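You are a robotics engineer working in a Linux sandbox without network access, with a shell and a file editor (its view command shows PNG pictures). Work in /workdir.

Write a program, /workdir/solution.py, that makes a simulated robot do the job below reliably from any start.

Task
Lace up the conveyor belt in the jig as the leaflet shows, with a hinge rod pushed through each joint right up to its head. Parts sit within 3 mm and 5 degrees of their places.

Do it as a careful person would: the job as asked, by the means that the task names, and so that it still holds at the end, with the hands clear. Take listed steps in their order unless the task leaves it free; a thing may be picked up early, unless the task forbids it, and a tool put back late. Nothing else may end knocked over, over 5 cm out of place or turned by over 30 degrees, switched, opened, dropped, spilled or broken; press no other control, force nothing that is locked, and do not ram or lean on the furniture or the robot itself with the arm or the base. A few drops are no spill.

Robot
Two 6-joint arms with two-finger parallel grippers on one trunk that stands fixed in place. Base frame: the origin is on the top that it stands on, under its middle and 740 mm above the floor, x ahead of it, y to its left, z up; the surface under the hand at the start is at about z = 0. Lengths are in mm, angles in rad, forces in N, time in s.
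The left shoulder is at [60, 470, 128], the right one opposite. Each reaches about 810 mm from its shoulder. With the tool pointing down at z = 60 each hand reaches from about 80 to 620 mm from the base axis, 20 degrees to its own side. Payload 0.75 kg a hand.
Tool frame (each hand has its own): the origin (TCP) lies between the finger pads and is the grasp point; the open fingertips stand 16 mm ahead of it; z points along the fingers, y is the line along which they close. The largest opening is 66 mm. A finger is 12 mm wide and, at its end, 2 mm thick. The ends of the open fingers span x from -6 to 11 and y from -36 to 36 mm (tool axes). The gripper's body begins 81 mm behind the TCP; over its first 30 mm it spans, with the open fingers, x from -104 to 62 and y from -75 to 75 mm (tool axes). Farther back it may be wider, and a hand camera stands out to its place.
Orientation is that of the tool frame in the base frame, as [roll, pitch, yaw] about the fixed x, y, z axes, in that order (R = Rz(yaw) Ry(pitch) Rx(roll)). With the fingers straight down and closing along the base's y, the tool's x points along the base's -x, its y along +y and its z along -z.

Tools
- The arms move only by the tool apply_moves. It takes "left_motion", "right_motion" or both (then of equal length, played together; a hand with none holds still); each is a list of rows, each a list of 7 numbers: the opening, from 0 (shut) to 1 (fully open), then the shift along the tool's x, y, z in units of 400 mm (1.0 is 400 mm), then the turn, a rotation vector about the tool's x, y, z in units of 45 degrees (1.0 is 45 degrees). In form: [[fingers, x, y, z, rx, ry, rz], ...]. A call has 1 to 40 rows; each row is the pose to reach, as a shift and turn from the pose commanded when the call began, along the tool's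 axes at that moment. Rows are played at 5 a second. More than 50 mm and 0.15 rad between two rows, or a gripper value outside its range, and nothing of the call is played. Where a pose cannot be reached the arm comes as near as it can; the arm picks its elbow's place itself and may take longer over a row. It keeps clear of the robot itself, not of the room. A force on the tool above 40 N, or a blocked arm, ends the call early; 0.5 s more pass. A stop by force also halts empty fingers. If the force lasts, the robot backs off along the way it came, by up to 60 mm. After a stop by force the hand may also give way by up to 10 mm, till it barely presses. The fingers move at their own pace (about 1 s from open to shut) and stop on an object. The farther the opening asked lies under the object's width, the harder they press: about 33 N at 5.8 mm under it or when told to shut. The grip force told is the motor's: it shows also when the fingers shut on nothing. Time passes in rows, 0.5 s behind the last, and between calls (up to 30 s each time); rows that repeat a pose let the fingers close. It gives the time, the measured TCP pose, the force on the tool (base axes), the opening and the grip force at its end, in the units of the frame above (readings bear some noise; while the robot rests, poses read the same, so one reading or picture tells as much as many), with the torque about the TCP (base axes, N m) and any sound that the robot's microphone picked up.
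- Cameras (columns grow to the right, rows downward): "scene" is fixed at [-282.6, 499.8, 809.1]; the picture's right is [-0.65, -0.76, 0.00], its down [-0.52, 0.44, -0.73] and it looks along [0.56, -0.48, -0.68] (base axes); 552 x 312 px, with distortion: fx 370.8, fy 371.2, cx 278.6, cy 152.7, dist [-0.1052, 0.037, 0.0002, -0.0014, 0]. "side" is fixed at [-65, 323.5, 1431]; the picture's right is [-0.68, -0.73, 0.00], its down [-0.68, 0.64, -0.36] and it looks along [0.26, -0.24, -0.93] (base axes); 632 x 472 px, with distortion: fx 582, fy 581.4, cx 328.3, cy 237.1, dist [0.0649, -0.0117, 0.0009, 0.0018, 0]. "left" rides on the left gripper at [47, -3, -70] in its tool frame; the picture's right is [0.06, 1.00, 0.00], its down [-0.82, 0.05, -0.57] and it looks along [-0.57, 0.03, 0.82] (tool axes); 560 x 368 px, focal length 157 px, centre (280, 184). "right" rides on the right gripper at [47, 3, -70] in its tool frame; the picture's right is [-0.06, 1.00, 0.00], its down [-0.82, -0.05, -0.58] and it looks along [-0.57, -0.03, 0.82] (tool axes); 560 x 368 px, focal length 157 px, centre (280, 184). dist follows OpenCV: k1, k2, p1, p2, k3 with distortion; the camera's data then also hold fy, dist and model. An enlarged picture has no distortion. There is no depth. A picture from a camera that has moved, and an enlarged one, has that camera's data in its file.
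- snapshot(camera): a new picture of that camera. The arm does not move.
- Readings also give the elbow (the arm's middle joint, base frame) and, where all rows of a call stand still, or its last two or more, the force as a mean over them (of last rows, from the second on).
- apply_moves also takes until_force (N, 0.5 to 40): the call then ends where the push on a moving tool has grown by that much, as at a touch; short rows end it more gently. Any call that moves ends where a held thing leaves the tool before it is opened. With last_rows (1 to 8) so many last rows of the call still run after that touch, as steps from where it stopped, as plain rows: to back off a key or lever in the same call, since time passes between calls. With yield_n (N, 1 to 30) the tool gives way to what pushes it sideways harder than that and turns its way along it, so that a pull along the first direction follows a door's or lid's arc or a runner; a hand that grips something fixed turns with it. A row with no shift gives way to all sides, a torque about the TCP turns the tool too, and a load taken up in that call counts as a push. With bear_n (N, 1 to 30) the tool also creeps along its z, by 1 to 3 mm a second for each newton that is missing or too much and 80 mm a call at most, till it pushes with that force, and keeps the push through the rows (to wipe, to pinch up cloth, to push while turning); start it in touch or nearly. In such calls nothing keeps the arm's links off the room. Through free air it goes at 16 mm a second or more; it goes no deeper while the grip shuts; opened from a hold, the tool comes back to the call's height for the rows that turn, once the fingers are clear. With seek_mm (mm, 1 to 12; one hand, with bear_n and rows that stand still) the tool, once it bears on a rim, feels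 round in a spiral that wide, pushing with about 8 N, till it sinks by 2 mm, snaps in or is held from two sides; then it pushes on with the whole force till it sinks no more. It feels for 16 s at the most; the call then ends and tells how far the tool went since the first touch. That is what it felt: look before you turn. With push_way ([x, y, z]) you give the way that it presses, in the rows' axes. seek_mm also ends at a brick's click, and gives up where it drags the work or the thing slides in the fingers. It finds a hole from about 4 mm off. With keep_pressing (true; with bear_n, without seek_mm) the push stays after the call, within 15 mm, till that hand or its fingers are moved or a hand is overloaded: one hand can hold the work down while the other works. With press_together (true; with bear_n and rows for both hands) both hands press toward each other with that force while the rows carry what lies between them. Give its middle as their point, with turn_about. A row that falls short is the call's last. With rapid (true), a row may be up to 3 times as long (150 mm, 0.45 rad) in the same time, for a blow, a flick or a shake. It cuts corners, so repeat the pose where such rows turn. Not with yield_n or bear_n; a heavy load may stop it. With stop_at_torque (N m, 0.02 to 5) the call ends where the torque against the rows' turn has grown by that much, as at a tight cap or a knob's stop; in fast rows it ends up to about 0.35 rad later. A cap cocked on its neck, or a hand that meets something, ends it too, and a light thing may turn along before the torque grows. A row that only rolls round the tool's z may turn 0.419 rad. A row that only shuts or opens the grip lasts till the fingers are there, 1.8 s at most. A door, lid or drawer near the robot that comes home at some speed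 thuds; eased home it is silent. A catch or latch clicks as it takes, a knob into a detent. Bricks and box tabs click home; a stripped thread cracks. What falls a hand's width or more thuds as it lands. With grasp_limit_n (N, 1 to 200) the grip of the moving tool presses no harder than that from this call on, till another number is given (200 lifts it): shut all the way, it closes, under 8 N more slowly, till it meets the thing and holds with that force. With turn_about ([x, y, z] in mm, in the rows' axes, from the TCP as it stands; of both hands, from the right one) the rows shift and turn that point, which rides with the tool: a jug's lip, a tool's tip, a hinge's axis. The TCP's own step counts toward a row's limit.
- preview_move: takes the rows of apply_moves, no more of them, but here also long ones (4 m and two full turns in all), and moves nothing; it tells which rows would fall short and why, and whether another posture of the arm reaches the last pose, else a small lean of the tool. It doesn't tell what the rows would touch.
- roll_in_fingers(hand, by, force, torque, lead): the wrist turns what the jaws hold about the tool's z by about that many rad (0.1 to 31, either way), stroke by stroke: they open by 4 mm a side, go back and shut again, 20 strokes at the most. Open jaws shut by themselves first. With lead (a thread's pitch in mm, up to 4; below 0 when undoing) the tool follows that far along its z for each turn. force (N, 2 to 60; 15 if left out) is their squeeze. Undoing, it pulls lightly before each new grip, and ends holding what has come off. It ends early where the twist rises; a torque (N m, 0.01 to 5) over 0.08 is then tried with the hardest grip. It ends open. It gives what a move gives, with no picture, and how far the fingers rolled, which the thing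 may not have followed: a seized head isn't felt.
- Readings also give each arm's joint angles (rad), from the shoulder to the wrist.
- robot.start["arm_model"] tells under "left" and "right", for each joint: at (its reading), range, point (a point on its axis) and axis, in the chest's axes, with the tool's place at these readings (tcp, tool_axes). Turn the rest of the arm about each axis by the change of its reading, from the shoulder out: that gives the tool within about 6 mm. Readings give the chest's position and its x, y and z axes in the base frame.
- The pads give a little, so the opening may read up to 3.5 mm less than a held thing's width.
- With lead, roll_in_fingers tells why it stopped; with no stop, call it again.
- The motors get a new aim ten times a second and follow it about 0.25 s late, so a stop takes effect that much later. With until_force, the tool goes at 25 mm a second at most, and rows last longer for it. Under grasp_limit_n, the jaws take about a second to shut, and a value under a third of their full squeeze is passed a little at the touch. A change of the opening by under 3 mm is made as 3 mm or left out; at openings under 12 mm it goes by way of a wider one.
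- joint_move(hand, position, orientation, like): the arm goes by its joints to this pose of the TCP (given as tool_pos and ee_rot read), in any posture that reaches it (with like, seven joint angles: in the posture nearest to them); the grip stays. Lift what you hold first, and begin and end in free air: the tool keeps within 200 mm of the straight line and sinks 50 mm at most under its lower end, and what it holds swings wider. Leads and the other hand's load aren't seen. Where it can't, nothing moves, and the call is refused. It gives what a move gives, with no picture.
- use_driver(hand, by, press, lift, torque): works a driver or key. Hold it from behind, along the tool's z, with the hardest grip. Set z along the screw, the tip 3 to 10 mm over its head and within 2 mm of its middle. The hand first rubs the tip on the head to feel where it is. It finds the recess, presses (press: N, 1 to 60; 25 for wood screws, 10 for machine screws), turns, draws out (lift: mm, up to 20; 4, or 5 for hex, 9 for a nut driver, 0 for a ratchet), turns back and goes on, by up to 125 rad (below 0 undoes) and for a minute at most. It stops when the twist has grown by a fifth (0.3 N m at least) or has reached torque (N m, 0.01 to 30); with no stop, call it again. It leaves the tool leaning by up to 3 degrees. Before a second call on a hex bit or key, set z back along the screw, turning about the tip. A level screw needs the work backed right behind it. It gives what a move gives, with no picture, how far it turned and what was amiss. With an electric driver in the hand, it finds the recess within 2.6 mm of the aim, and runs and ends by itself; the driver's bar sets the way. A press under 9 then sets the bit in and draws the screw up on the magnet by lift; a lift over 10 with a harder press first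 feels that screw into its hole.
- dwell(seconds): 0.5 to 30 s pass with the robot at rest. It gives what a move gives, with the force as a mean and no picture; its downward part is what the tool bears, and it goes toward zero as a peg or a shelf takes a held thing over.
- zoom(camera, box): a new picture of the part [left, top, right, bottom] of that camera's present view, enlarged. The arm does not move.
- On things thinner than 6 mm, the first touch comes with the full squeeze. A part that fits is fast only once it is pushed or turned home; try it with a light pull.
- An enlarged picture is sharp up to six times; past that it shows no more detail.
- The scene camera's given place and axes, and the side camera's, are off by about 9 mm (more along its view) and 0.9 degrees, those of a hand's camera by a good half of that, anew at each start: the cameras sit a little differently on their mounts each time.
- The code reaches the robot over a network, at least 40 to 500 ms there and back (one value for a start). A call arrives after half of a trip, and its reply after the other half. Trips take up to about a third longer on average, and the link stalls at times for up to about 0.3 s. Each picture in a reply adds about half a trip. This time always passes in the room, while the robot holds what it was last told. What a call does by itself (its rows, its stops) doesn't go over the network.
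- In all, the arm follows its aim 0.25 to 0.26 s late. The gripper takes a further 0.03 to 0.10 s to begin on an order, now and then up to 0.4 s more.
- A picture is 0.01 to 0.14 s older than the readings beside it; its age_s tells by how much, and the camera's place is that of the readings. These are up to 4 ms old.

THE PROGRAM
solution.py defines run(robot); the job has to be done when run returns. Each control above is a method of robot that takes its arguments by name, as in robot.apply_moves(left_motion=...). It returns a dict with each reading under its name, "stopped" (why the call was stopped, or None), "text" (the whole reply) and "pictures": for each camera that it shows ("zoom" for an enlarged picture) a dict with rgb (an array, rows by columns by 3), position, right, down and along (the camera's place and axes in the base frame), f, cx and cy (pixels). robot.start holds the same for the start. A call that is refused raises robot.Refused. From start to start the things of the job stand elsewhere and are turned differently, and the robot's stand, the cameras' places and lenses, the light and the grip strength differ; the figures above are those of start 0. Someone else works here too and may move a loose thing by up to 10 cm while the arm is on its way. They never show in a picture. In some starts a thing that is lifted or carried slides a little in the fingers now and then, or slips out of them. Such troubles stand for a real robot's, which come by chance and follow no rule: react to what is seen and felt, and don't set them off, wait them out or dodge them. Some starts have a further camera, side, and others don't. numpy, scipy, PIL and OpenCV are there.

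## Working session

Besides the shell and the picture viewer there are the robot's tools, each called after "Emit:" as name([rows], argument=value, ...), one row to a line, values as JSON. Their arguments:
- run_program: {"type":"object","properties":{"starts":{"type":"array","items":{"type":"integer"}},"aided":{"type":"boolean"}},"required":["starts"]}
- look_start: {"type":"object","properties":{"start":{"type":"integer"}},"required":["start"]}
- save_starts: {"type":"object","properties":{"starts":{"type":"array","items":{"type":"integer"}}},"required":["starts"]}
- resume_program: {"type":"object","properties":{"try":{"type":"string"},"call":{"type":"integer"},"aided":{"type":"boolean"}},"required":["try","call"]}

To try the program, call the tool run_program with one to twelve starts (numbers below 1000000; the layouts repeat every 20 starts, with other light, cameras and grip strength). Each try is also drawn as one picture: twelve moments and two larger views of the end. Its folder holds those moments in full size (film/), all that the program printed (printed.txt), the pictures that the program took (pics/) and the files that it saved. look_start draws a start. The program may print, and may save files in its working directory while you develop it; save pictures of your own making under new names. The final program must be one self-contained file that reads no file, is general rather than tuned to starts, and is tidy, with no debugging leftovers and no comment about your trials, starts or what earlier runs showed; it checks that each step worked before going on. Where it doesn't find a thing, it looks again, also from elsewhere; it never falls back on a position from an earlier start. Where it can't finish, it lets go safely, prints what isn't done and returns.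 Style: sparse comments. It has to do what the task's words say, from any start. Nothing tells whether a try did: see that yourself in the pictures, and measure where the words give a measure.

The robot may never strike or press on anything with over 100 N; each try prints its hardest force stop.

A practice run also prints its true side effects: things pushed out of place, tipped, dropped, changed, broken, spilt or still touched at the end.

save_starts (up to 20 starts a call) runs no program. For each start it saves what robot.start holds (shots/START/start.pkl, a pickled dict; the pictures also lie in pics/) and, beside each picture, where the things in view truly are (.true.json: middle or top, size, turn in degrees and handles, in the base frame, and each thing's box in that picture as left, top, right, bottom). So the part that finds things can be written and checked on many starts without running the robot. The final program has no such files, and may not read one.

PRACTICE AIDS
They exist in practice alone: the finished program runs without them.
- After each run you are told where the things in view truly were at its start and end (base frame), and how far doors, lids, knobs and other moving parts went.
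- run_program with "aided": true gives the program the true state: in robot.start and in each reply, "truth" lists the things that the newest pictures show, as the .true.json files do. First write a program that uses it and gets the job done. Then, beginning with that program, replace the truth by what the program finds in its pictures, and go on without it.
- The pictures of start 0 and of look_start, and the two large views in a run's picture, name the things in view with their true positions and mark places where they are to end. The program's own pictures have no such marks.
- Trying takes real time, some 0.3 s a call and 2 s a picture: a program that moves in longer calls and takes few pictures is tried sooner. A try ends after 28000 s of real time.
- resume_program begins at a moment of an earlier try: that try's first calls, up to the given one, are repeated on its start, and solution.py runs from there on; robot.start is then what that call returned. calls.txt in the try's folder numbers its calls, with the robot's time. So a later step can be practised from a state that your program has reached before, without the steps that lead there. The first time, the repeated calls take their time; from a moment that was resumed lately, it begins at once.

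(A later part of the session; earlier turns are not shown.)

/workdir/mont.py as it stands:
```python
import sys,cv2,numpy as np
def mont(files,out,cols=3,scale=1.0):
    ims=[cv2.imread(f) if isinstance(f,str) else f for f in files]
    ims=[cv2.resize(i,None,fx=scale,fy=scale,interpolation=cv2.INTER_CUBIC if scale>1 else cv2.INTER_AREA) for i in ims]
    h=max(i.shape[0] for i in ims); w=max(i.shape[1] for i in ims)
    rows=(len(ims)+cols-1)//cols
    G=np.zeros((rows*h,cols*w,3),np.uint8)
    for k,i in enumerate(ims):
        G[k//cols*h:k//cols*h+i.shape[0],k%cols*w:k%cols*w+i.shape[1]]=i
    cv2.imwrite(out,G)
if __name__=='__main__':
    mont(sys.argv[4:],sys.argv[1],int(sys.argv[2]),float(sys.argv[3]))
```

Emit:
run_program(starts=[0,1,2,3,4,5,6,7,8,9], aided=true)

```text
start 0: the program ran to its end; ended at 18 s after 19 calls; force stops 0; side effects: none; picture: runs/011_start0/film.png
truly, at the start (base frame, mm): flight module middle [263.0, 316.0, 26.0], turned 25.0 degrees; hinge rod middle [349.0, -331.0, 25.0], turned -29.0 degrees; flat belt module middle [153.0, 104.0, 8.0], turned 46.0 degrees; hinge rod middle [381.0, -349.0, 25.0], turned 151.0 degrees; flat belt module middle [325.0, 160.0, 8.0], turned -77.0 degrees; hinge rod middle [412.0, -366.0, 25.0], turned 151.0 degrees; flight module middle [500.0, 170.0, 26.0], turned -92.0 degrees; hinge rod middle [442.0, -383.0, 25.0], turned 151.0 degrees; flat belt module middle [421.0, 208.0, 8.0], turned -93.0 degrees; hinge rod middle [473.0, -400.0, 25.0], turned 151.0 degrees; rod rack middle [411.0, -366.0, 13.0], turned -119.0 degrees; family tray lid middle [355.0, 745.0, 14.0], turned 0.0 degrees; probe chart middle [634.0, -905.0, 133.0], turned -90.0 degrees
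truly, at the end (base frame, mm): flight module middle [263.0, 316.0, 26.0], turned 25.0 degrees; hinge rod middle [349.0, -331.0, 25.0], turned -29.0 degrees; flat belt module middle [153.0, 104.0, 8.0], turned 46.0 degrees; hinge rod middle [381.0, -349.0, 25.0], turned 151.0 degrees; flat belt module middle [325.0, 160.0, 8.0], turned -77.0 degrees; hinge rod middle [412.0, -366.0, 25.0], turned 151.0 degrees; flight module middle [500.0, 170.0, 26.0], turned -92.0 degrees; hinge rod middle [442.0, -383.0, 25.0], turned 151.0 degrees; flat belt module middle [421.0, 208.0, 8.0], turned -93.0 degrees; hinge rod middle [473.0, -400.0, 25.0], turned 151.0 degrees; rod rack middle [411.0, -366.0, 13.0], turned -119.0 degrees; leaflet middle [639.0, -75.0, 133.0], turned -90.0 degrees; family tray lid middle [355.0, 745.0, 14.0], turned 0.0 degrees

start 1: the program ran to its end; ended at 17 s after 19 calls; force stops 0; side effects: none; picture: runs/011_start1/film.png
truly, at the start (base frame, mm): flight module middle [295.0, 432.0, 26.0], turned -147.0 degrees; hinge rod middle [256.0, -262.0, 25.0], turned -11.0 degrees; flat belt module middle [175.0, 269.0, 8.0], turned 101.0 degrees; hinge rod middle [292.0, -269.0, 25.0], turned 169.0 degrees; flat belt module middle [267.0, 202.0, 8.0], turned -97.0 degrees; hinge rod middle [326.0, -275.0, 25.0], turned 169.0 degrees; flight module middle [450.0, 296.0, 26.0], turned 87.0 degrees; hinge rod middle [361.0, -282.0, 25.0], turned 169.0 degrees; flat belt module middle [357.0, 231.0, 8.0], turned -90.0 degrees; hinge rod middle [395.0, -288.0, 25.0], turned 169.0 degrees; rod rack middle [326.0, -276.0, 13.0], turned -101.0 degrees; probe chart middle [584.0, -855.0, 133.0], turned -90.0 degrees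; leaflet middle [568.0, -78.0, 133.0], turned -92.0 degrees
truly, at the end (base frame, mm): flight module middle [295.0, 432.0, 26.0], turned -147.0 degrees; hinge rod middle [256.0, -262.0, 25.0], turned -11.0 degrees; flat belt module middle [175.0, 269.0, 8.0], turned 101.0 degrees; hinge rod middle [292.0, -269.0, 25.0], turned 169.0 degrees; flat belt module middle [267.0, 202.0, 8.0], turned -97.0 degrees; hinge rod middle [326.0, -275.0, 25.0], turned 169.0 degrees; flight module middle [450.0, 296.0, 26.0], turned 87.0 degrees; hinge rod middle [361.0, -282.0, 25.0], turned 169.0 degrees; flat belt module middle [357.0, 231.0, 8.0], turned -90.0 degrees; hinge rod middle [395.0, -288.0, 25.0], turned 169.0 degrees; rod rack middle [326.0, -276.0, 13.0], turned -101.0 degrees; leaflet middle [568.0, -78.0, 133.0], turned -92.0 degrees

start 2: the program ran to its end; ended at 24 s after 19 calls; force stops 0; side effects: none; picture: runs/011_start2/film.png
truly, at the start (base frame, mm): flight module middle [332.0, 437.0, 26.0], turned 32.0 degrees; hinge rod middle [264.0, -263.0, 25.0], turned -11.0 degrees; flat belt module middle [108.0, 170.0, 8.0], turned 134.0 degrees; hinge rod middle [299.0, -270.0, 25.0], turned 169.0 degrees; flat belt module middle [273.0, 232.0, 8.0], turned -76.0 degrees; hinge rod middle [334.0, -277.0, 25.0], turned 169.0 degrees; flight module middle [500.0, 220.0, 26.0], turned -92.0 degrees; hinge rod middle [368.0, -284.0, 25.0], turned 169.0 degrees; flat belt module middle [393.0, 234.0, 8.0], turned -65.0 degrees; hinge rod middle [402.0, -290.0, 25.0], turned 169.0 degrees; rod rack middle [333.0, -277.0, 13.0], turned -101.0 degrees; family tray lid middle [355.0, 795.0, 14.0], turned 0.0 degrees
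truly, at the end (base frame, mm): flight module middle [332.0, 437.0, 26.0], turned 32.0 degrees; hinge rod middle [264.0, -263.0, 25.0], turned -11.0 degrees; flat belt module middle [108.0, 170.0, 8.0], turned 134.0 degrees; hinge rod middle [299.0, -270.0, 25.0], turned 169.0 degrees; flat belt module middle [273.0, 232.0, 8.0], turned -76.0 degrees; hinge rod middle [334.0, -277.0, 25.0], turned 169.0 degrees; flight module middle [500.0, 220.0, 26.0], turned -92.0 degrees; hinge rod middle [368.0, -284.0, 25.0], turned 169.0 degrees; flat belt module middle [393.0, 234.0, 8.0], turned -65.0 degrees; hinge rod middle [402.0, -290.0, 25.0], turned 169.0 degrees; rod rack middle [333.0, -277.0, 13.0], turned -101.0 degrees; leaflet middle [639.0, -25.0, 133.0], turned -90.0 degrees

start 3: the program ran to its end; ended at 18 s after 19 calls; force stops 0; side effects: none; picture: runs/011_start3/film.png
truly, at the start (base frame, mm): flight module middle [350.0, 436.0, 26.0], turned -27.0 degrees; hinge rod middle [219.0, -227.0, 25.0], turned 11.0 degrees; flat belt module middle [176.0, -65.0, 8.0], turned 179.0 degrees; hinge rod middle [255.0, -219.0, 25.0], turned -169.0 degrees; flat belt module middle [319.0, 283.0, 8.0], turned -68.0 degrees; hinge rod middle [289.0, -213.0, 25.0], turned -169.0 degrees; flight module middle [508.0, 324.0, 26.0], turned -173.0 degrees; hinge rod middle [324.0, -206.0, 25.0], turned -169.0 degrees; flat belt module middle [41.0, 224.0, 8.0], turned -173.0 degrees; hinge rod middle [358.0, -199.0, 25.0], turned -169.0 degrees; rod rack middle [289.0, -213.0, 13.0], turned -79.0 degrees; probe chart middle [534.0, -805.0, 133.0], turned -90.0 degrees; family tray lid middle [255.0, 845.0, 14.0], turned 0.0 degrees
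truly, at the end (base frame, mm): flight module middle [350.0, 436.0, 26.0], turned -27.0 degrees; hinge rod middle [219.0, -227.0, 25.0], turned 11.0 degrees; flat belt module middle [176.0, -65.0, 8.0], turned 179.0 degrees; hinge rod middle [255.0, -219.0, 25.0], turned -169.0 degrees; flat belt module middle [319.0, 283.0, 8.0], turned -68.0 degrees; hinge rod middle [289.0, -213.0, 25.0], turned -169.0 degrees; flight module middle [508.0, 324.0, 26.0], turned -173.0 degrees; hinge rod middle [324.0, -206.0, 25.0], turned -169.0 degrees; flat belt module middle [41.0, 224.0, 8.0], turned -173.0 degrees; hinge rod middle [358.0, -199.0, 25.0], turned -169.0 degrees; rod rack middle [289.0, -213.0, 13.0], turned -79.0 degrees; leaflet middle [537.0, -40.0, 133.0], turned -93.0 degrees

start 4: the program crashed; ended at 7 s after 7 calls; force stops 0; side effects: none; picture: runs/011_start4/film.png
truly, at the start (base frame, mm): flight module middle [294.0, 396.0, 26.0], turned 5.0 degrees; hinge rod middle [326.0, -268.0, 25.0], turned -9.0 degrees; flat belt module middle [91.0, 56.0, 8.0], turned -87.0 degrees; hinge rod middle [362.0, -273.0, 25.0], turned 171.0 degrees; flat belt module middle [424.0, -126.0, 8.0], turned -8.0 degrees; hinge rod middle [397.0, -278.0, 25.0], turned 171.0 degrees; flight module middle [556.0, 315.0, 26.0], turned 177.0 degrees; hinge rod middle [432.0, -283.0, 25.0], turned 171.0 degrees; flat belt module middle [285.0, 256.0, 8.0], turned 167.0 degrees; hinge rod middle [466.0, -288.0, 25.0], turned 171.0 degrees; rod rack middle [396.0, -279.0, 13.0], turned -99.0 degrees; leaflet middle [636.0, -58.0, 133.0], turned -93.0 degrees
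truly, at the end (base frame, mm): flight module middle [294.0, 396.0, 26.0], turned 5.0 degrees; hinge rod middle [326.0, -268.0, 25.0], turned -9.0 degrees; flat belt module middle [91.0, 56.0, 8.0], turned -87.0 degrees; hinge rod middle [362.0, -273.0, 25.0], turned 171.0 degrees; flat belt module middle [424.0, -126.0, 8.0], turned -8.0 degrees; hinge rod middle [397.0, -278.0, 25.0], turned 171.0 degrees; flight module middle [556.0, 315.0, 26.0], turned 177.0 degrees; hinge rod middle [432.0, -283.0, 25.0], turned 171.0 degrees; flat belt module middle [285.0, 256.0, 8.0], turned 167.0 degrees; hinge rod middle [466.0, -288.0, 25.0], turned 171.0 degrees; rod rack middle [396.0, -279.0, 13.0], turned -99.0 degrees; leaflet middle [636.0, -58.0, 133.0], turned -93.0 degrees
Traceback (most recent call last):
  File "solution.py", line 15, in run
    go('left',(300,y,z),-90);keep('survey',robot.snapshot(camera='left'))
    ~~^^^^^^^^^^^^^^^^^^^^^^
  File "solution.py", line 10, in go
    robot.joint_move(hand=side,position=[float(a) for a in p],orientation=[float(a) for a in R.as_euler('xyz')])
    ~~~~~~~~~~~~~~~~^^^^^^^^^^^^^^^^^^^^^^^^^^^^^^^^^^^^^^^^^^^^^^^^^^^^^^^^^^^^^^^^^^^^^^^^^^^^^^^^^^^^^^^^^^^^
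Refused: it found no way there; nothing moved

start 5: the program ran to its end; ended at 20 s after 19 calls; force stops 0; side effects: none; picture: runs/011_start5/film.png
truly, at the start (base frame, mm): flight module middle [379.0, 362.0, 26.0], turned 3.0 degrees; hinge rod middle [288.0, -431.0, 25.0], turned 20.0 degrees; flat belt module middle [208.0, 236.0, 8.0], turned -81.0 degrees; hinge rod middle [322.0, -418.0, 25.0], turned -160.0 degrees; flat belt module middle [127.0, 51.0, 8.0], turned 83.0 degrees; hinge rod middle [355.0, -406.0, 25.0], turned -160.0 degrees; flight module middle [444.0, 225.0, 26.0], turned -88.0 degrees; hinge rod middle [388.0, -394.0, 25.0], turned -160.0 degrees; flat belt module middle [343.0, 165.0, 8.0], turned -73.0 degrees; hinge rod middle [421.0, -382.0, 25.0], turned -160.0 degrees; rod rack middle [355.0, -407.0, 13.0], turned -70.0 degrees; family tray lid middle [305.0, 795.0, 14.0], turned 0.0 degrees; probe chart middle [584.0, -855.0, 133.0], turned -90.0 degrees
truly, at the end (base frame, mm): flight module middle [379.0, 362.0, 26.0], turned 3.0 degrees; hinge rod middle [288.0, -431.0, 25.0], turned 20.0 degrees; flat belt module middle [208.0, 236.0, 8.0], turned -81.0 degrees; hinge rod middle [322.0, -418.0, 25.0], turned -160.0 degrees; flat belt module middle [127.0, 51.0, 8.0], turned 83.0 degrees; hinge rod middle [355.0, -406.0, 25.0], turned -160.0 degrees; flight module middle [444.0, 225.0, 26.0], turned -88.0 degrees; hinge rod middle [388.0, -394.0, 25.0], turned -160.0 degrees; flat belt module middle [343.0, 165.0, 8.0], turned -73.0 degrees; hinge rod middle [421.0, -382.0, 25.0], turned -160.0 degrees; rod rack middle [355.0, -407.0, 13.0], turned -70.0 degrees; probe chart middle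 [584.0, -855.0, 133.0], turned -90.0 degrees

start 6: the program ran to its end; ended at 23 s after 19 calls; force stops 0; side effects: none; picture: runs/011_start6/film.png
truly, at the start (base frame, mm): flight module middle [432.0, 466.0, 26.0], turned 121.0 degrees; hinge rod middle [281.0, -268.0, 25.0], turned 20.0 degrees; flat belt module middle [240.0, 263.0, 8.0], turned -89.0 degrees; hinge rod middle [315.0, -255.0, 25.0], turned -160.0 degrees; flat belt module middle [93.0, 167.0, 8.0], turned -95.0 degrees; hinge rod middle [348.0, -243.0, 25.0], turned -160.0 degrees; flight module middle [351.0, 224.0, 26.0], turned 107.0 degrees; hinge rod middle [381.0, -231.0, 25.0], turned -160.0 degrees; flat belt module middle [360.0, -76.0, 8.0], turned 173.0 degrees; hinge rod middle [414.0, -219.0, 25.0], turned -160.0 degrees; rod rack middle [347.0, -244.0, 13.0], turned -70.0 degrees; probe chart middle [634.0, -805.0, 133.0], turned -90.0 degrees
truly, at the end (base frame, mm): flight module middle [432.0, 466.0, 26.0], turned 121.0 degrees; hinge rod middle [281.0, -268.0, 25.0], turned 20.0 degrees; flat belt module middle [240.0, 263.0, 8.0], turned -89.0 degrees; hinge rod middle [315.0, -255.0, 25.0], turned -160.0 degrees; flat belt module middle [93.0, 167.0, 8.0], turned -95.0 degrees; hinge rod middle [348.0, -243.0, 25.0], turned -160.0 degrees; flight module middle [351.0, 224.0, 26.0], turned 107.0 degrees; hinge rod middle [381.0, -231.0, 25.0], turned -160.0 degrees; flat belt module middle [360.0, -76.0, 8.0], turned 173.0 degrees; hinge rod middle [414.0, -219.0, 25.0], turned -160.0 degrees; rod rack middle [347.0, -244.0, 13.0], turned -70.0 degrees; leaflet middle [614.0, -17.0, 133.0], turned -92.0 degrees

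start 7: the program ran to its end; ended at 16 s after 19 calls; force stops 0; side effects: none; picture: runs/011_start7/film.png
truly, at the start (base frame, mm): flight module middle [241.0, 410.0, 26.0], turned 130.0 degrees; hinge rod middle [197.0, -331.0, 25.0], turned -14.0 degrees; flat belt module middle [125.0, 100.0, 8.0], turned 29.0 degrees; hinge rod middle [232.0, -340.0, 25.0], turned 166.0 degrees; flat belt module middle [303.0, 224.0, 8.0], turned -73.0 degrees; hinge rod middle [266.0, -348.0, 25.0], turned 166.0 degrees; flight module middle [550.0, 275.0, 26.0], turned -115.0 degrees; hinge rod middle [300.0, -357.0, 25.0], turned 166.0 degrees; flat belt module middle [398.0, 175.0, 8.0], turned 90.0 degrees; hinge rod middle [334.0, -365.0, 25.0], turned 166.0 degrees; rod rack middle [265.0, -349.0, 13.0], turned -104.0 degrees
truly, at the end (base frame, mm): flight module middle [241.0, 410.0, 26.0], turned 130.0 degrees; hinge rod middle [197.0, -331.0, 25.0], turned -14.0 degrees; flat belt module middle [125.0, 100.0, 8.0], turned 29.0 degrees; hinge rod middle [232.0, -340.0, 25.0], turned 166.0 degrees; flat belt module middle [303.0, 224.0, 8.0], turned -73.0 degrees; hinge rod middle [266.0, -348.0, 25.0], turned 166.0 degrees; flight module middle [550.0, 275.0, 26.0], turned -115.0 degrees; hinge rod middle [300.0, -357.0, 25.0], turned 166.0 degrees; flat belt module middle [398.0, 175.0, 8.0], turned 90.0 degrees; hinge rod middle [334.0, -365.0, 25.0], turned 166.0 degrees; rod rack middle [265.0, -349.0, 13.0], turned -104.0 degrees

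start 8: the program ran to its end; ended at 25 s after 19 calls; force stops 0; side effects: none; picture: runs/011_start8/film.png
truly, at the start (base frame, mm): flight module middle [91.0, 248.0, 26.0], turned 4.0 degrees; hinge rod middle [213.0, -327.0, 25.0], turned 15.0 degrees; flat belt module middle [103.0, 88.0, 8.0], turned -104.0 degrees; hinge rod middle [248.0, -318.0, 25.0], turned -165.0 degrees; flat belt module middle [315.0, 148.0, 8.0], turned 91.0 degrees; hinge rod middle [282.0, -309.0, 25.0], turned -165.0 degrees; flight module middle [449.0, 216.0, 26.0], turned 130.0 degrees; hinge rod middle [316.0, -300.0, 25.0], turned -165.0 degrees; flat belt module middle [310.0, 356.0, 8.0], turned -103.0 degrees; hinge rod middle [350.0, -291.0, 25.0], turned -165.0 degrees; rod rack middle [282.0, -310.0, 13.0], turned -75.0 degrees; leaflet middle [571.0, -104.0, 133.0], turned -95.0 degrees
truly, at the end (base frame, mm): flight module middle [91.0, 248.0, 26.0], turned 4.0 degrees; hinge rod middle [213.0, -327.0, 25.0], turned 15.0 degrees; flat belt module middle [103.0, 88.0, 8.0], turned -104.0 degrees; hinge rod middle [248.0, -318.0, 25.0], turned -165.0 degrees; flat belt module middle [315.0, 148.0, 8.0], turned 91.0 degrees; hinge rod middle [282.0, -309.0, 25.0], turned -165.0 degrees; flight module middle [449.0, 216.0, 26.0], turned 130.0 degrees; hinge rod middle [316.0, -300.0, 25.0], turned -165.0 degrees; flat belt module middle [310.0, 356.0, 8.0], turned -103.0 degrees; hinge rod middle [350.0, -291.0, 25.0], turned -165.0 degrees; rod rack middle [282.0, -310.0, 13.0], turned -75.0 degrees; leaflet middle [571.0, -104.0, 133.0], turned -95.0 degrees; family tray lid middle [305.0, 745.0, 14.0], turned 0.0 degrees

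start 9: the program ran to its end; ended at 18 s after 19 calls; force stops 0; side effects: none; picture: runs/011_start9/film.png
truly, at the start (base frame, mm): flight module middle [272.0, 400.0, 26.0], turned 144.0 degrees; hinge rod middle [153.0, -338.0, 25.0], turned 26.0 degrees; flat belt module middle [99.0, 128.0, 8.0], turned -158.0 degrees; hinge rod middle [185.0, -322.0, 25.0], turned -154.0 degrees; flat belt module middle [237.0, 179.0, 8.0], turned -94.0 degrees; hinge rod middle [217.0, -306.0, 25.0], turned -154.0 degrees; flight module middle [548.0, 154.0, 26.0], turned 55.0 degrees; hinge rod middle [248.0, -290.0, 25.0], turned -154.0 degrees; flat belt module middle [370.0, 174.0, 8.0], turned -107.0 degrees; hinge rod middle [279.0, -275.0, 25.0], turned -154.0 degrees; rod rack middle [216.0, -307.0, 13.0], turned -64.0 degrees; family tray lid middle [305.0, 745.0, 14.0], turned 0.0 degrees; leaflet middle [571.0, -173.0, 133.0], turned -96.0 degrees
truly, at the end (base frame, mm): flight module middle [272.0, 400.0, 26.0], turned 144.0 degrees; hinge rod middle [153.0, -338.0, 25.0], turned 26.0 degrees; flat belt module middle [99.0, 128.0, 8.0], turned -158.0 degrees; hinge rod middle [185.0, -322.0, 25.0], turned -154.0 degrees; flat belt module middle [237.0, 179.0, 8.0], turned -94.0 degrees; hinge rod middle [217.0, -306.0, 25.0], turned -154.0 degrees; flight module middle [548.0, 154.0, 26.0], turned 55.0 degrees; hinge rod middle [248.0, -290.0, 25.0], turned -154.0 degrees; flat belt module middle [370.0, 174.0, 8.0], turned -107.0 degrees; hinge rod middle [279.0, -275.0, 25.0], turned -154.0 degrees; rod rack middle [216.0, -307.0, 13.0], turned -64.0 degrees; leaflet middle [571.0, -173.0, 133.0], turned -96.0 degrees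; family tray lid middle [305.0, 745.0, 14.0], turned 0.0 degrees
```

Emit:
run_program(starts=[10,11,12,13,14,15,16,17,18,19], aided=true)

```text
start 10: the program ran to its end; ended at 16 s after 19 calls; force stops 0; side effects: none; picture: runs/012_start10/film.png
truly, at the start (base frame, mm): flight module middle [347.0, 328.0, 26.0], turned 20.0 degrees; hinge rod middle [247.0, -470.0, 25.0], turned 18.0 degrees; flat belt module middle [38.0, 119.0, 8.0], turned -158.0 degrees; hinge rod middle [282.0, -459.0, 25.0], turned -162.0 degrees; flat belt module middle [181.0, 142.0, 8.0], turned -92.0 degrees; hinge rod middle [315.0, -448.0, 25.0], turned -162.0 degrees; flight module middle [341.0, 180.0, 26.0], turned -89.0 degrees; hinge rod middle [348.0, -438.0, 25.0], turned -162.0 degrees; flat belt module middle [260.0, 157.0, 8.0], turned -91.0 degrees; hinge rod middle [382.0, -427.0, 25.0], turned -162.0 degrees; rod rack middle [315.0, -449.0, 13.0], turned -72.0 degrees; leaflet middle [489.0, -75.0, 133.0], turned -90.0 degrees
truly, at the end (base frame, mm): flight module middle [347.0, 328.0, 26.0], turned 20.0 degrees; hinge rod middle [247.0, -470.0, 25.0], turned 18.0 degrees; flat belt module middle [38.0, 119.0, 8.0], turned -158.0 degrees; hinge rod middle [282.0, -459.0, 25.0], turned -162.0 degrees; flat belt module middle [181.0, 142.0, 8.0], turned -92.0 degrees; hinge rod middle [315.0, -448.0, 25.0], turned -162.0 degrees; flight module middle [341.0, 180.0, 26.0], turned -89.0 degrees; hinge rod middle [348.0, -438.0, 25.0], turned -162.0 degrees; flat belt module middle [260.0, 157.0, 8.0], turned -91.0 degrees; hinge rod middle [382.0, -427.0, 25.0], turned -162.0 degrees; rod rack middle [315.0, -449.0, 13.0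], turned -72.0 degrees; probe chart middle [484.0, -905.0, 133.0], turned -90.0 degrees; family tray lid middle [205.0, 745.0, 14.0], turned 0.0 degrees

start 11: the program ran to its end; ended at 15 s after 19 calls; force stops 0; side effects: none; picture: runs/012_start11/film.png
truly, at the start (base frame, mm): flight module middle [237.0, 354.0, 26.0], turned 158.0 degrees; hinge rod middle [169.0, -266.0, 25.0], turned -9.0 degrees; flat belt module middle [72.0, 180.0, 8.0], turned 179.0 degrees; hinge rod middle [205.0, -271.0, 25.0], turned 171.0 degrees; flat belt module middle [195.0, 193.0, 8.0], turned -93.0 degrees; hinge rod middle [240.0, -277.0, 25.0], turned 171.0 degrees; flight module middle [450.0, 230.0, 26.0], turned -47.0 degrees; hinge rod middle [275.0, -282.0, 25.0], turned 171.0 degrees; flat belt module middle [318.0, 165.0, 8.0], turned -86.0 degrees; hinge rod middle [309.0, -288.0, 25.0], turned 171.0 degrees; rod rack middle [239.0, -277.0, 13.0], turned -99.0 degrees; leaflet middle [519.0, -102.0, 133.0], turned -93.0 degrees
truly, at the end (base frame, mm): flight module middle [237.0, 354.0, 26.0], turned 158.0 degrees; hinge rod middle [169.0, -266.0, 25.0], turned -9.0 degrees; flat belt module middle [72.0, 180.0, 8.0], turned 179.0 degrees; hinge rod middle [205.0, -271.0, 25.0], turned 171.0 degrees; flat belt module middle [195.0, 193.0, 8.0], turned -93.0 degrees; hinge rod middle [240.0, -277.0, 25.0], turned 171.0 degrees; flight module middle [450.0, 230.0, 26.0], turned -47.0 degrees; hinge rod middle [275.0, -282.0, 25.0], turned 171.0 degrees; flat belt module middle [318.0, 165.0, 8.0], turned -86.0 degrees; hinge rod middle [309.0, -288.0, 25.0], turned 171.0 degrees; rod rack middle [239.0, -277.0, 13.0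], turned -99.0 degrees; leaflet middle [519.0, -102.0, 133.0], turned -93.0 degrees; family tray lid middle [255.0, 745.0, 14.0], turned 0.0 degrees

start 12: the program ran to its end; ended at 15 s after 19 calls; force stops 0; side effects: none; picture: runs/012_start12/film.png
truly, at the start (base frame, mm): flight module middle [238.0, 381.0, 26.0], turned -41.0 degrees; hinge rod middle [247.0, -441.0, 25.0], turned -6.0 degrees; flat belt module middle [25.0, 192.0, 8.0], turned -157.0 degrees; hinge rod middle [284.0, -445.0, 25.0], turned 174.0 degrees; flat belt module middle [257.0, 185.0, 8.0], turned -96.0 degrees; hinge rod middle [318.0, -449.0, 25.0], turned 174.0 degrees; flight module middle [559.0, 216.0, 26.0], turned 142.0 degrees; hinge rod middle [353.0, -453.0, 25.0], turned 174.0 degrees; flat belt module middle [387.0, 183.0, 8.0], turned -83.0 degrees; hinge rod middle [388.0, -457.0, 25.0], turned 174.0 degrees; rod rack middle [318.0, -449.0, 13.0], turned -96.0 degrees; leaflet middle [573.0, -137.0, 133.0], turned -94.0 degrees
truly, at the end (base frame, mm): flight module middle [238.0, 381.0, 26.0], turned -41.0 degrees; hinge rod middle [247.0, -441.0, 25.0], turned -6.0 degrees; flat belt module middle [25.0, 192.0, 8.0], turned -157.0 degrees; hinge rod middle [284.0, -445.0, 25.0], turned 174.0 degrees; flat belt module middle [257.0, 185.0, 8.0], turned -96.0 degrees; hinge rod middle [318.0, -449.0, 25.0], turned 174.0 degrees; flight module middle [559.0, 216.0, 26.0], turned 142.0 degrees; hinge rod middle [353.0, -453.0, 25.0], turned 174.0 degrees; flat belt module middle [387.0, 183.0, 8.0], turned -83.0 degrees; hinge rod middle [388.0, -457.0, 25.0], turned 174.0 degrees; rod rack middle [318.0, -449.0, 13.0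], turned -96.0 degrees; family tray lid middle [305.0, 745.0, 14.0], turned 0.0 degrees; leaflet middle [573.0, -137.0, 133.0], turned -94.0 degrees

start 13: the program ran to its end; ended at 17 s after 19 calls; force stops 0; side effects: none; picture: runs/012_start13/film.png
truly, at the start (base frame, mm): flight module middle [527.0, 392.0, 26.0], turned -81.0 degrees; hinge rod middle [198.0, -225.0, 25.0], turned -14.0 degrees; flat belt module middle [86.0, 219.0, 8.0], turned 151.0 degrees; hinge rod middle [233.0, -234.0, 25.0], turned 166.0 degrees; flat belt module middle [271.0, 241.0, 8.0], turned -88.0 degrees; hinge rod middle [267.0, -243.0, 25.0], turned 166.0 degrees; flight module middle [300.0, 418.0, 26.0], turned 73.0 degrees; hinge rod middle [301.0, -252.0, 25.0], turned 166.0 degrees; flat belt module middle [394.0, 190.0, 8.0], turned 92.0 degrees; hinge rod middle [335.0, -260.0, 25.0], turned 166.0 degrees; rod rack middle [267.0, -243.0, 13.0], turned -104.0 degrees
truly, at the end (base frame, mm): flight module middle [527.0, 392.0, 26.0], turned -81.0 degrees; hinge rod middle [198.0, -225.0, 25.0], turned -14.0 degrees; flat belt module middle [86.0, 219.0, 8.0], turned 151.0 degrees; hinge rod middle [233.0, -234.0, 25.0], turned 166.0 degrees; flat belt module middle [271.0, 241.0, 8.0], turned -88.0 degrees; hinge rod middle [267.0, -243.0, 25.0], turned 166.0 degrees; flight module middle [300.0, 418.0, 26.0], turned 73.0 degrees; hinge rod middle [301.0, -252.0, 25.0], turned 166.0 degrees; flat belt module middle [394.0, 190.0, 8.0], turned 92.0 degrees; hinge rod middle [335.0, -260.0, 25.0], turned 166.0 degrees; rod rack middle [267.0, -243.0, 13.0], turned -104.0 degrees

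start 14: the program ran to its end; ended at 17 s after 19 calls; force stops 0; side effects: none; picture: runs/012_start14/film.png
truly, at the start (base frame, mm): flight module middle [241.0, 364.0, 26.0], turned 21.0 degrees; hinge rod middle [228.0, -395.0, 25.0], turned -31.0 degrees; flat belt module middle [135.0, 183.0, 8.0], turned -89.0 degrees; hinge rod middle [259.0, -413.0, 25.0], turned 149.0 degrees; flat belt module middle [220.0, 181.0, 8.0], turned -93.0 degrees; hinge rod middle [289.0, -431.0, 25.0], turned 149.0 degrees; flight module middle [498.0, 263.0, 26.0], turned 131.0 degrees; hinge rod middle [319.0, -449.0, 25.0], turned 149.0 degrees; flat belt module middle [319.0, 115.0, 8.0], turned -95.0 degrees; hinge rod middle [349.0, -467.0, 25.0], turned 149.0 degrees; rod rack middle [288.0, -431.0, 13.0], turned -121.0 degrees; family tray lid middle [305.0, 745.0, 14.0], turned 0.0 degrees
truly, at the end (base frame, mm): flight module middle [241.0, 364.0, 26.0], turned 21.0 degrees; hinge rod middle [228.0, -395.0, 25.0], turned -31.0 degrees; flat belt module middle [135.0, 183.0, 8.0], turned -89.0 degrees; hinge rod middle [259.0, -413.0, 25.0], turned 149.0 degrees; flat belt module middle [220.0, 181.0, 8.0], turned -93.0 degrees; hinge rod middle [289.0, -431.0, 25.0], turned 149.0 degrees; flight module middle [498.0, 263.0, 26.0], turned 131.0 degrees; hinge rod middle [319.0, -449.0, 25.0], turned 149.0 degrees; flat belt module middle [319.0, 115.0, 8.0], turned -95.0 degrees; hinge rod middle [349.0, -467.0, 25.0], turned 149.0 degrees; rod rack middle [288.0, -431.0, 13.0], turned -121.0 degrees; family tray lid middle [305.0, 745.0, 14.0], turned 0.0 degrees

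start 15: the program ran to its end; ended at 18 s after 19 calls; force stops 0; side effects: none; picture: runs/012_start15/film.png
truly, at the start (base frame, mm): flight module middle [276.0, 372.0, 26.0], turned 175.0 degrees; hinge rod middle [288.0, -291.0, 25.0], turned -35.0 degrees; flat belt module middle [118.0, 113.0, 8.0], turned -5.0 degrees; hinge rod middle [318.0, -312.0, 25.0], turned 145.0 degrees; flat belt module middle [267.0, 138.0, 8.0], turned -84.0 degrees; hinge rod middle [347.0, -332.0, 25.0], turned 145.0 degrees; flight module middle [408.0, 346.0, 26.0], turned 94.0 degrees; hinge rod middle [375.0, -352.0, 25.0], turned 145.0 degrees; flat belt module middle [351.0, 152.0, 8.0], turned -92.0 degrees; hinge rod middle [404.0, -373.0, 25.0], turned 145.0 degrees; rod rack middle [346.0, -332.0, 13.0], turned -125.0 degrees
truly, at the end (base frame, mm): flight module middle [276.0, 372.0, 26.0], turned 175.0 degrees; hinge rod middle [288.0, -291.0, 25.0], turned -35.0 degrees; flat belt module middle [118.0, 113.0, 8.0], turned -5.0 degrees; hinge rod middle [318.0, -312.0, 25.0], turned 145.0 degrees; flat belt module middle [267.0, 138.0, 8.0], turned -84.0 degrees; hinge rod middle [347.0, -332.0, 25.0], turned 145.0 degrees; flight module middle [408.0, 346.0, 26.0], turned 94.0 degrees; hinge rod middle [375.0, -352.0, 25.0], turned 145.0 degrees; flat belt module middle [351.0, 152.0, 8.0], turned -92.0 degrees; hinge rod middle [404.0, -373.0, 25.0], turned 145.0 degrees; rod rack middle [346.0, -332.0, 13.0], turned -125.0 degrees; family tray lid middle [305.0, 745.0, 14.0], turned 0.0 degrees; leaflet middle [582.0, -26.0, 133.0], turned -93.0 degrees

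start 16: the program ran to its end; ended at 16 s after 19 calls; force stops 0; side effects: none; picture: runs/012_start16/film.png
truly, at the start (base frame, mm): flight module middle [295.0, 365.0, 26.0], turned 80.0 degrees; hinge rod middle [208.0, -402.0, 25.0], turned 28.0 degrees; flat belt module middle [115.0, 175.0, 8.0], turned 36.0 degrees; hinge rod middle [240.0, -384.0, 25.0], turned -152.0 degrees; flat belt module middle [269.0, 173.0, 8.0], turned -88.0 degrees; hinge rod middle [271.0, -368.0, 25.0], turned -152.0 degrees; flight module middle [493.0, 259.0, 26.0], turned 134.0 degrees; hinge rod middle [302.0, -351.0, 25.0], turned -152.0 degrees; flat belt module middle [363.0, 118.0, 8.0], turned -94.0 degrees; hinge rod middle [333.0, -335.0, 25.0], turned -152.0 degrees; rod rack middle [271.0, -369.0, 13.0], turned -62.0 degrees; leaflet middle [582.0, -89.0, 133.0], turned -90.0 degrees
truly, at the end (base frame, mm): flight module middle [295.0, 365.0, 26.0], turned 80.0 degrees; hinge rod middle [208.0, -402.0, 25.0], turned 28.0 degrees; flat belt module middle [115.0, 175.0, 8.0], turned 36.0 degrees; hinge rod middle [240.0, -384.0, 25.0], turned -152.0 degrees; flat belt module middle [269.0, 173.0, 8.0], turned -88.0 degrees; hinge rod middle [271.0, -368.0, 25.0], turned -152.0 degrees; flight module middle [493.0, 259.0, 26.0], turned 134.0 degrees; hinge rod middle [302.0, -351.0, 25.0], turned -152.0 degrees; flat belt module middle [363.0, 118.0, 8.0], turned -94.0 degrees; hinge rod middle [333.0, -335.0, 25.0], turned -152.0 degrees; rod rack middle [271.0, -369.0, 13.0], turned -62.0 degrees; family tray lid middle [305.0, 745.0, 14.0], turned 0.0 degrees; leaflet middle [582.0, -89.0, 133.0], turned -90.0 degrees

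start 17: the program ran to its end; ended at 17 s after 19 calls; force stops 0; side effects: none; picture: runs/012_start17/film.png
truly, at the start (base frame, mm): flight module middle [208.0, 374.0, 26.0], turned -161.0 degrees; hinge rod middle [308.0, -260.0, 25.0], turned 8.0 degrees; flat belt module middle [98.0, 131.0, 8.0], turned 159.0 degrees; hinge rod middle [344.0, -255.0, 25.0], turned -172.0 degrees; flat belt module middle [288.0, 228.0, 8.0], turned -62.0 degrees; hinge rod middle [379.0, -250.0, 25.0], turned -172.0 degrees; flight module middle [614.0, 245.0, 26.0], turned -2.0 degrees; hinge rod middle [413.0, -245.0, 25.0], turned -172.0 degrees; flat belt module middle [398.0, 160.0, 8.0], turned -89.0 degrees; hinge rod middle [448.0, -240.0, 25.0], turned -172.0 degrees; rod rack middle [378.0, -251.0, 13.0], turned -82.0 degrees; family tray lid middle [355.0, 795.0, 14.0], turned 0.0 degrees
truly, at the end (base frame, mm): flight module middle [208.0, 374.0, 26.0], turned -161.0 degrees; hinge rod middle [308.0, -260.0, 25.0], turned 8.0 degrees; flat belt module middle [98.0, 131.0, 8.0], turned 159.0 degrees; hinge rod middle [344.0, -255.0, 25.0], turned -172.0 degrees; flat belt module middle [288.0, 228.0, 8.0], turned -62.0 degrees; hinge rod middle [379.0, -250.0, 25.0], turned -172.0 degrees; flight module middle [614.0, 245.0, 26.0], turned -2.0 degrees; hinge rod middle [413.0, -245.0, 25.0], turned -172.0 degrees; flat belt module middle [398.0, 160.0, 8.0], turned -89.0 degrees; hinge rod middle [448.0, -240.0, 25.0], turned -172.0 degrees; rod rack middle [378.0, -251.0, 13.0], turned -82.0 degrees; leaflet middle [621.0, -23.0, 133.0], turned -93.0 degrees

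start 18: the program ran to its end; ended at 17 s after 19 calls; force stops 0; side effects: none; picture: runs/012_start18/film.png
truly, at the start (base frame, mm): flight module middle [243.0, 332.0, 26.0], turned 154.0 degrees; hinge rod middle [187.0, -353.0, 25.0], turned 14.0 degrees; flat belt module middle [139.0, 96.0, 8.0], turned -135.0 degrees; hinge rod middle [222.0, -344.0, 25.0], turned -166.0 degrees; flat belt module middle [276.0, 156.0, 8.0], turned -90.0 degrees; hinge rod middle [256.0, -335.0, 25.0], turned -166.0 degrees; flight module middle [455.0, 302.0, 26.0], turned 15.0 degrees; hinge rod middle [290.0, -327.0, 25.0], turned -166.0 degrees; flat belt module middle [367.0, 157.0, 8.0], turned 73.0 degrees; hinge rod middle [324.0, -319.0, 25.0], turned -166.0 degrees; rod rack middle [255.0, -336.0, 13.0], turned -76.0 degrees
truly, at the end (base frame, mm): flight module middle [243.0, 332.0, 26.0], turned 154.0 degrees; hinge rod middle [187.0, -353.0, 25.0], turned 14.0 degrees; flat belt module middle [139.0, 96.0, 8.0], turned -135.0 degrees; hinge rod middle [222.0, -344.0, 25.0], turned -166.0 degrees; flat belt module middle [276.0, 156.0, 8.0], turned -90.0 degrees; hinge rod middle [256.0, -335.0, 25.0], turned -166.0 degrees; flight module middle [455.0, 302.0, 26.0], turned 15.0 degrees; hinge rod middle [290.0, -327.0, 25.0], turned -166.0 degrees; flat belt module middle [367.0, 157.0, 8.0], turned 73.0 degrees; hinge rod middle [324.0, -319.0, 25.0], turned -166.0 degrees; rod rack middle [255.0, -336.0, 13.0], turned -76.0 degrees; family tray lid middle [305.0, 745.0, 14.0], turned 0.0 degrees; leaflet middle [576.0, -69.0, 133.0], turned -92.0 degrees

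start 19: the program ran to its end; ended at 18 s after 19 calls; force stops 0; side effects: none; picture: runs/012_start19/film.png
truly, at the start (base frame, mm): flight module middle [224.0, 328.0, 26.0], turned 163.0 degrees; hinge rod middle [288.0, -353.0, 25.0], turned 38.0 degrees; flat belt module middle [126.0, 110.0, 8.0], turned 36.0 degrees; hinge rod middle [317.0, -330.0, 25.0], turned -142.0 degrees; flat belt module middle [263.0, 174.0, 8.0], turned -89.0 degrees; hinge rod middle [344.0, -309.0, 25.0], turned -142.0 degrees; flight module middle [557.0, 218.0, 26.0], turned 7.0 degrees; hinge rod middle [372.0, -287.0, 25.0], turned -142.0 degrees; flat belt module middle [379.0, 143.0, 8.0], turned -107.0 degrees; hinge rod middle [400.0, -266.0, 25.0], turned -142.0 degrees; rod rack middle [344.0, -310.0, 13.0], turned -52.0 degrees
truly, at the end (base frame, mm): flight module middle [224.0, 328.0, 26.0], turned 163.0 degrees; hinge rod middle [288.0, -353.0, 25.0], turned 38.0 degrees; flat belt module middle [126.0, 110.0, 8.0], turned 36.0 degrees; hinge rod middle [317.0, -330.0, 25.0], turned -142.0 degrees; flat belt module middle [263.0, 174.0, 8.0], turned -89.0 degrees; hinge rod middle [344.0, -309.0, 25.0], turned -142.0 degrees; flight module middle [557.0, 218.0, 26.0], turned 7.0 degrees; hinge rod middle [372.0, -287.0, 25.0], turned -142.0 degrees; flat belt module middle [379.0, 143.0, 8.0], turned -107.0 degrees; hinge rod middle [400.0, -266.0, 25.0], turned -142.0 degrees; rod rack middle [344.0, -310.0, 13.0], turned -52.0 degrees; leaflet middle [583.0, -71.0, 133.0], turned -94.0 degrees; family tray lid middle [305.0, 745.0, 14.0], turned 0.0 degrees
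```

```bash
cd /workdir
ls runs/012_start12/pics/*.png | xargs -n1 basename | tr '\n' ' '; head -c 1500 runs/011_start4/calls.txt; python mont.py pics/a.png 4 0.8 runs/012_start1{2,3,4,5,6,7,8,9}/pics/010_zoom.png; python mont.py pics/b.png 4 0.8 runs/011_start{3,6}/pics/00{4,6,8}_left.png runs/011_start{3,6}/pics/01{3,5,7,9}_right.png runs/011_start{3,6}/pics/000_side.png
```

```text
000_left.png 000_right.png 000_scene.png 000_side.png 001_zoom.png 002_zoom.png 004_left.png 006_left.png 008_left.png 011_zoom.png 014_right.png 017_right.png 019_right.png 021_right.png 1 0.6 s zoom
2 1.1 s zoom
3 3.5 s joint_move
4 3.9 s snapshot
5 5.6 s joint_move
6 6.0 s snapshot[ WARN:0@0.018] global loadsave.cpp:275 findDecoder imread_('runs/012_start12/pics/010_zoom.png'): can't open/read file: check file path/integrity
[ WARN:0@0.019] global loadsave.cpp:275 findDecoder imread_('runs/012_start13/pics/010_zoom.png'): can't open/read file: check file path/integrity
[ WARN:0@0.019] global loadsave.cpp:275 findDecoder imread_('runs/012_start14/pics/010_zoom.png'): can't open/read file: check file path/integrity
[ WARN:0@0.019] global loadsave.cpp:275 findDecoder imread_('runs/012_start15/pics/010_zoom.png'): can't open/read file: check file path/integrity
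[ WARN:0@0.019] global loadsave.cpp:275 findDecoder imread_('runs/012_start16/pics/010_zoom.png'): can't open/read file: check file path/integrity
[ WARN:0@0.019] global loadsave.cpp:275 findDecoder imread_('runs/012_start17/pics/010_zoom.png'): can't open/read file: check file path/integrity
[ WARN:0@0.022] global loadsave.cpp:275 findDecoder imread_('runs/012_start18/pics/010_zoom.png'): can't open/read file: check file path/integrity
[ WARN:0@0.022] global loadsave.cpp:275 findDecoder imread_('runs/012_start19/pics/010_zoom.png'): can't open/read file: check file path/integrity
Traceback (most recent call last):
  File "/workdir/mont.py", line 12, in <module>
    mont(sys.argv[4:],sys.argv[1],int(sys.argv[2]),float(sys.argv[3]))
    ~~~~^^^^^^^^^^^^^^^^^^^^^^^^^^^^^^^^^^^^^^^^^^^^^^^^^^^^^^^^^^^^^^
  File "/workdir/mont.py", line 4, in mont
    ims=[cv2.resize(i,None,fx=scale,fy=scale,interpolation=cv2.INTER_CUBIC if scale>1 else cv2.INTER_AREA) for i in ims]
         ~~~~~~~~~~^^^^^^^^^^^^^^^^^^^^^^^^^^^^^^^^^^^^^^^^^^^^^^^^^^^^^^^^^^^^^^^^^^^^^^^^^^^^^^^^^^^^^^^
cv2.error: OpenCV(4.12.0) /io/opencv/modules/imgproc/src/resize.cpp:4208: error: (-215:Assertion failed) !ssize.empty() in function 'resize'

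[ WARN:0@0.035] global loadsave.cpp:275 findDecoder imread_('runs/011_start3/pics/008_left.png'): can't open/read file: check file path/integrity
[ WARN:0@0.048] global loadsave.cpp:275 findDecoder imread_('runs/011_start6/pics/006_left.png'): can't open/read file: check file path/integrity
[ WARN:0@0.048] global loadsave.cpp:275 findDecoder imread_('runs/011_start6/pics/008_left.png'): can't open/read file: check file path/integrity
[ WARN:0@0.048] global loadsave.cpp:275 findDecoder imread_('runs/011_start3/pics/013_right.png'): can't open/read file: check file path/integrity
[ WARN:0@0.078] global loadsave.cpp:275 findDecoder imread_('runs/011_start6/pics/013_right.png'): can't open/read file: check file path/integrity
[ WARN:0@0.078] global loadsave.cpp:275 findDecoder imread_('runs/011_start6/pics/015_right.png'): can't open/read file: check file path/integrity
[ WARN:0@0.078] global loadsave.cpp:275 findDecoder imread_('runs/011_start6/pics/017_right.png'): can't open/read file: check file path/integrity
[ WARN:0@0.078] global loadsave.cpp:275 findDecoder imread_('runs/011_start6/pics/019_right.png'): can't open/read file: check file path/integrity
Traceback (most recent call last):
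  File "/workdir/mont.py", line 12, in <module>
    mont(sys.argv[4:],sys.argv[1],int(sys.argv[2]),float(sys.argv[3]))
    ~~~~^^^^^^^^^^^^^^^^^^^^^^^^^^^^^^^^^^^^^^^^^^^^^^^^^^^^^^^^^^^^^^
  File "/workdir/mont.py", line 4, in mont
    ims=[cv2.resize(i,None,fx=scale,fy=scale,interpolation=cv2.INTER_CUBIC if scale>1 else cv2.INTER_AREA) for i in ims]
         ~~~~~~~~~~^^^^^^^^^^^^^^^^^^^^^^^^^^^^^^^^^^^^^^^^^^^^^^^^^^^^^^^^^^^^^^^^^^^^^^^^^^^^^^^^^^^^^^^
cv2.error: OpenCV(4.12.0) /io/opencv/modules/imgproc/src/resize.cpp:4208: error: (-215:Assertion failed) !ssize.empty() in function 'resize'
```

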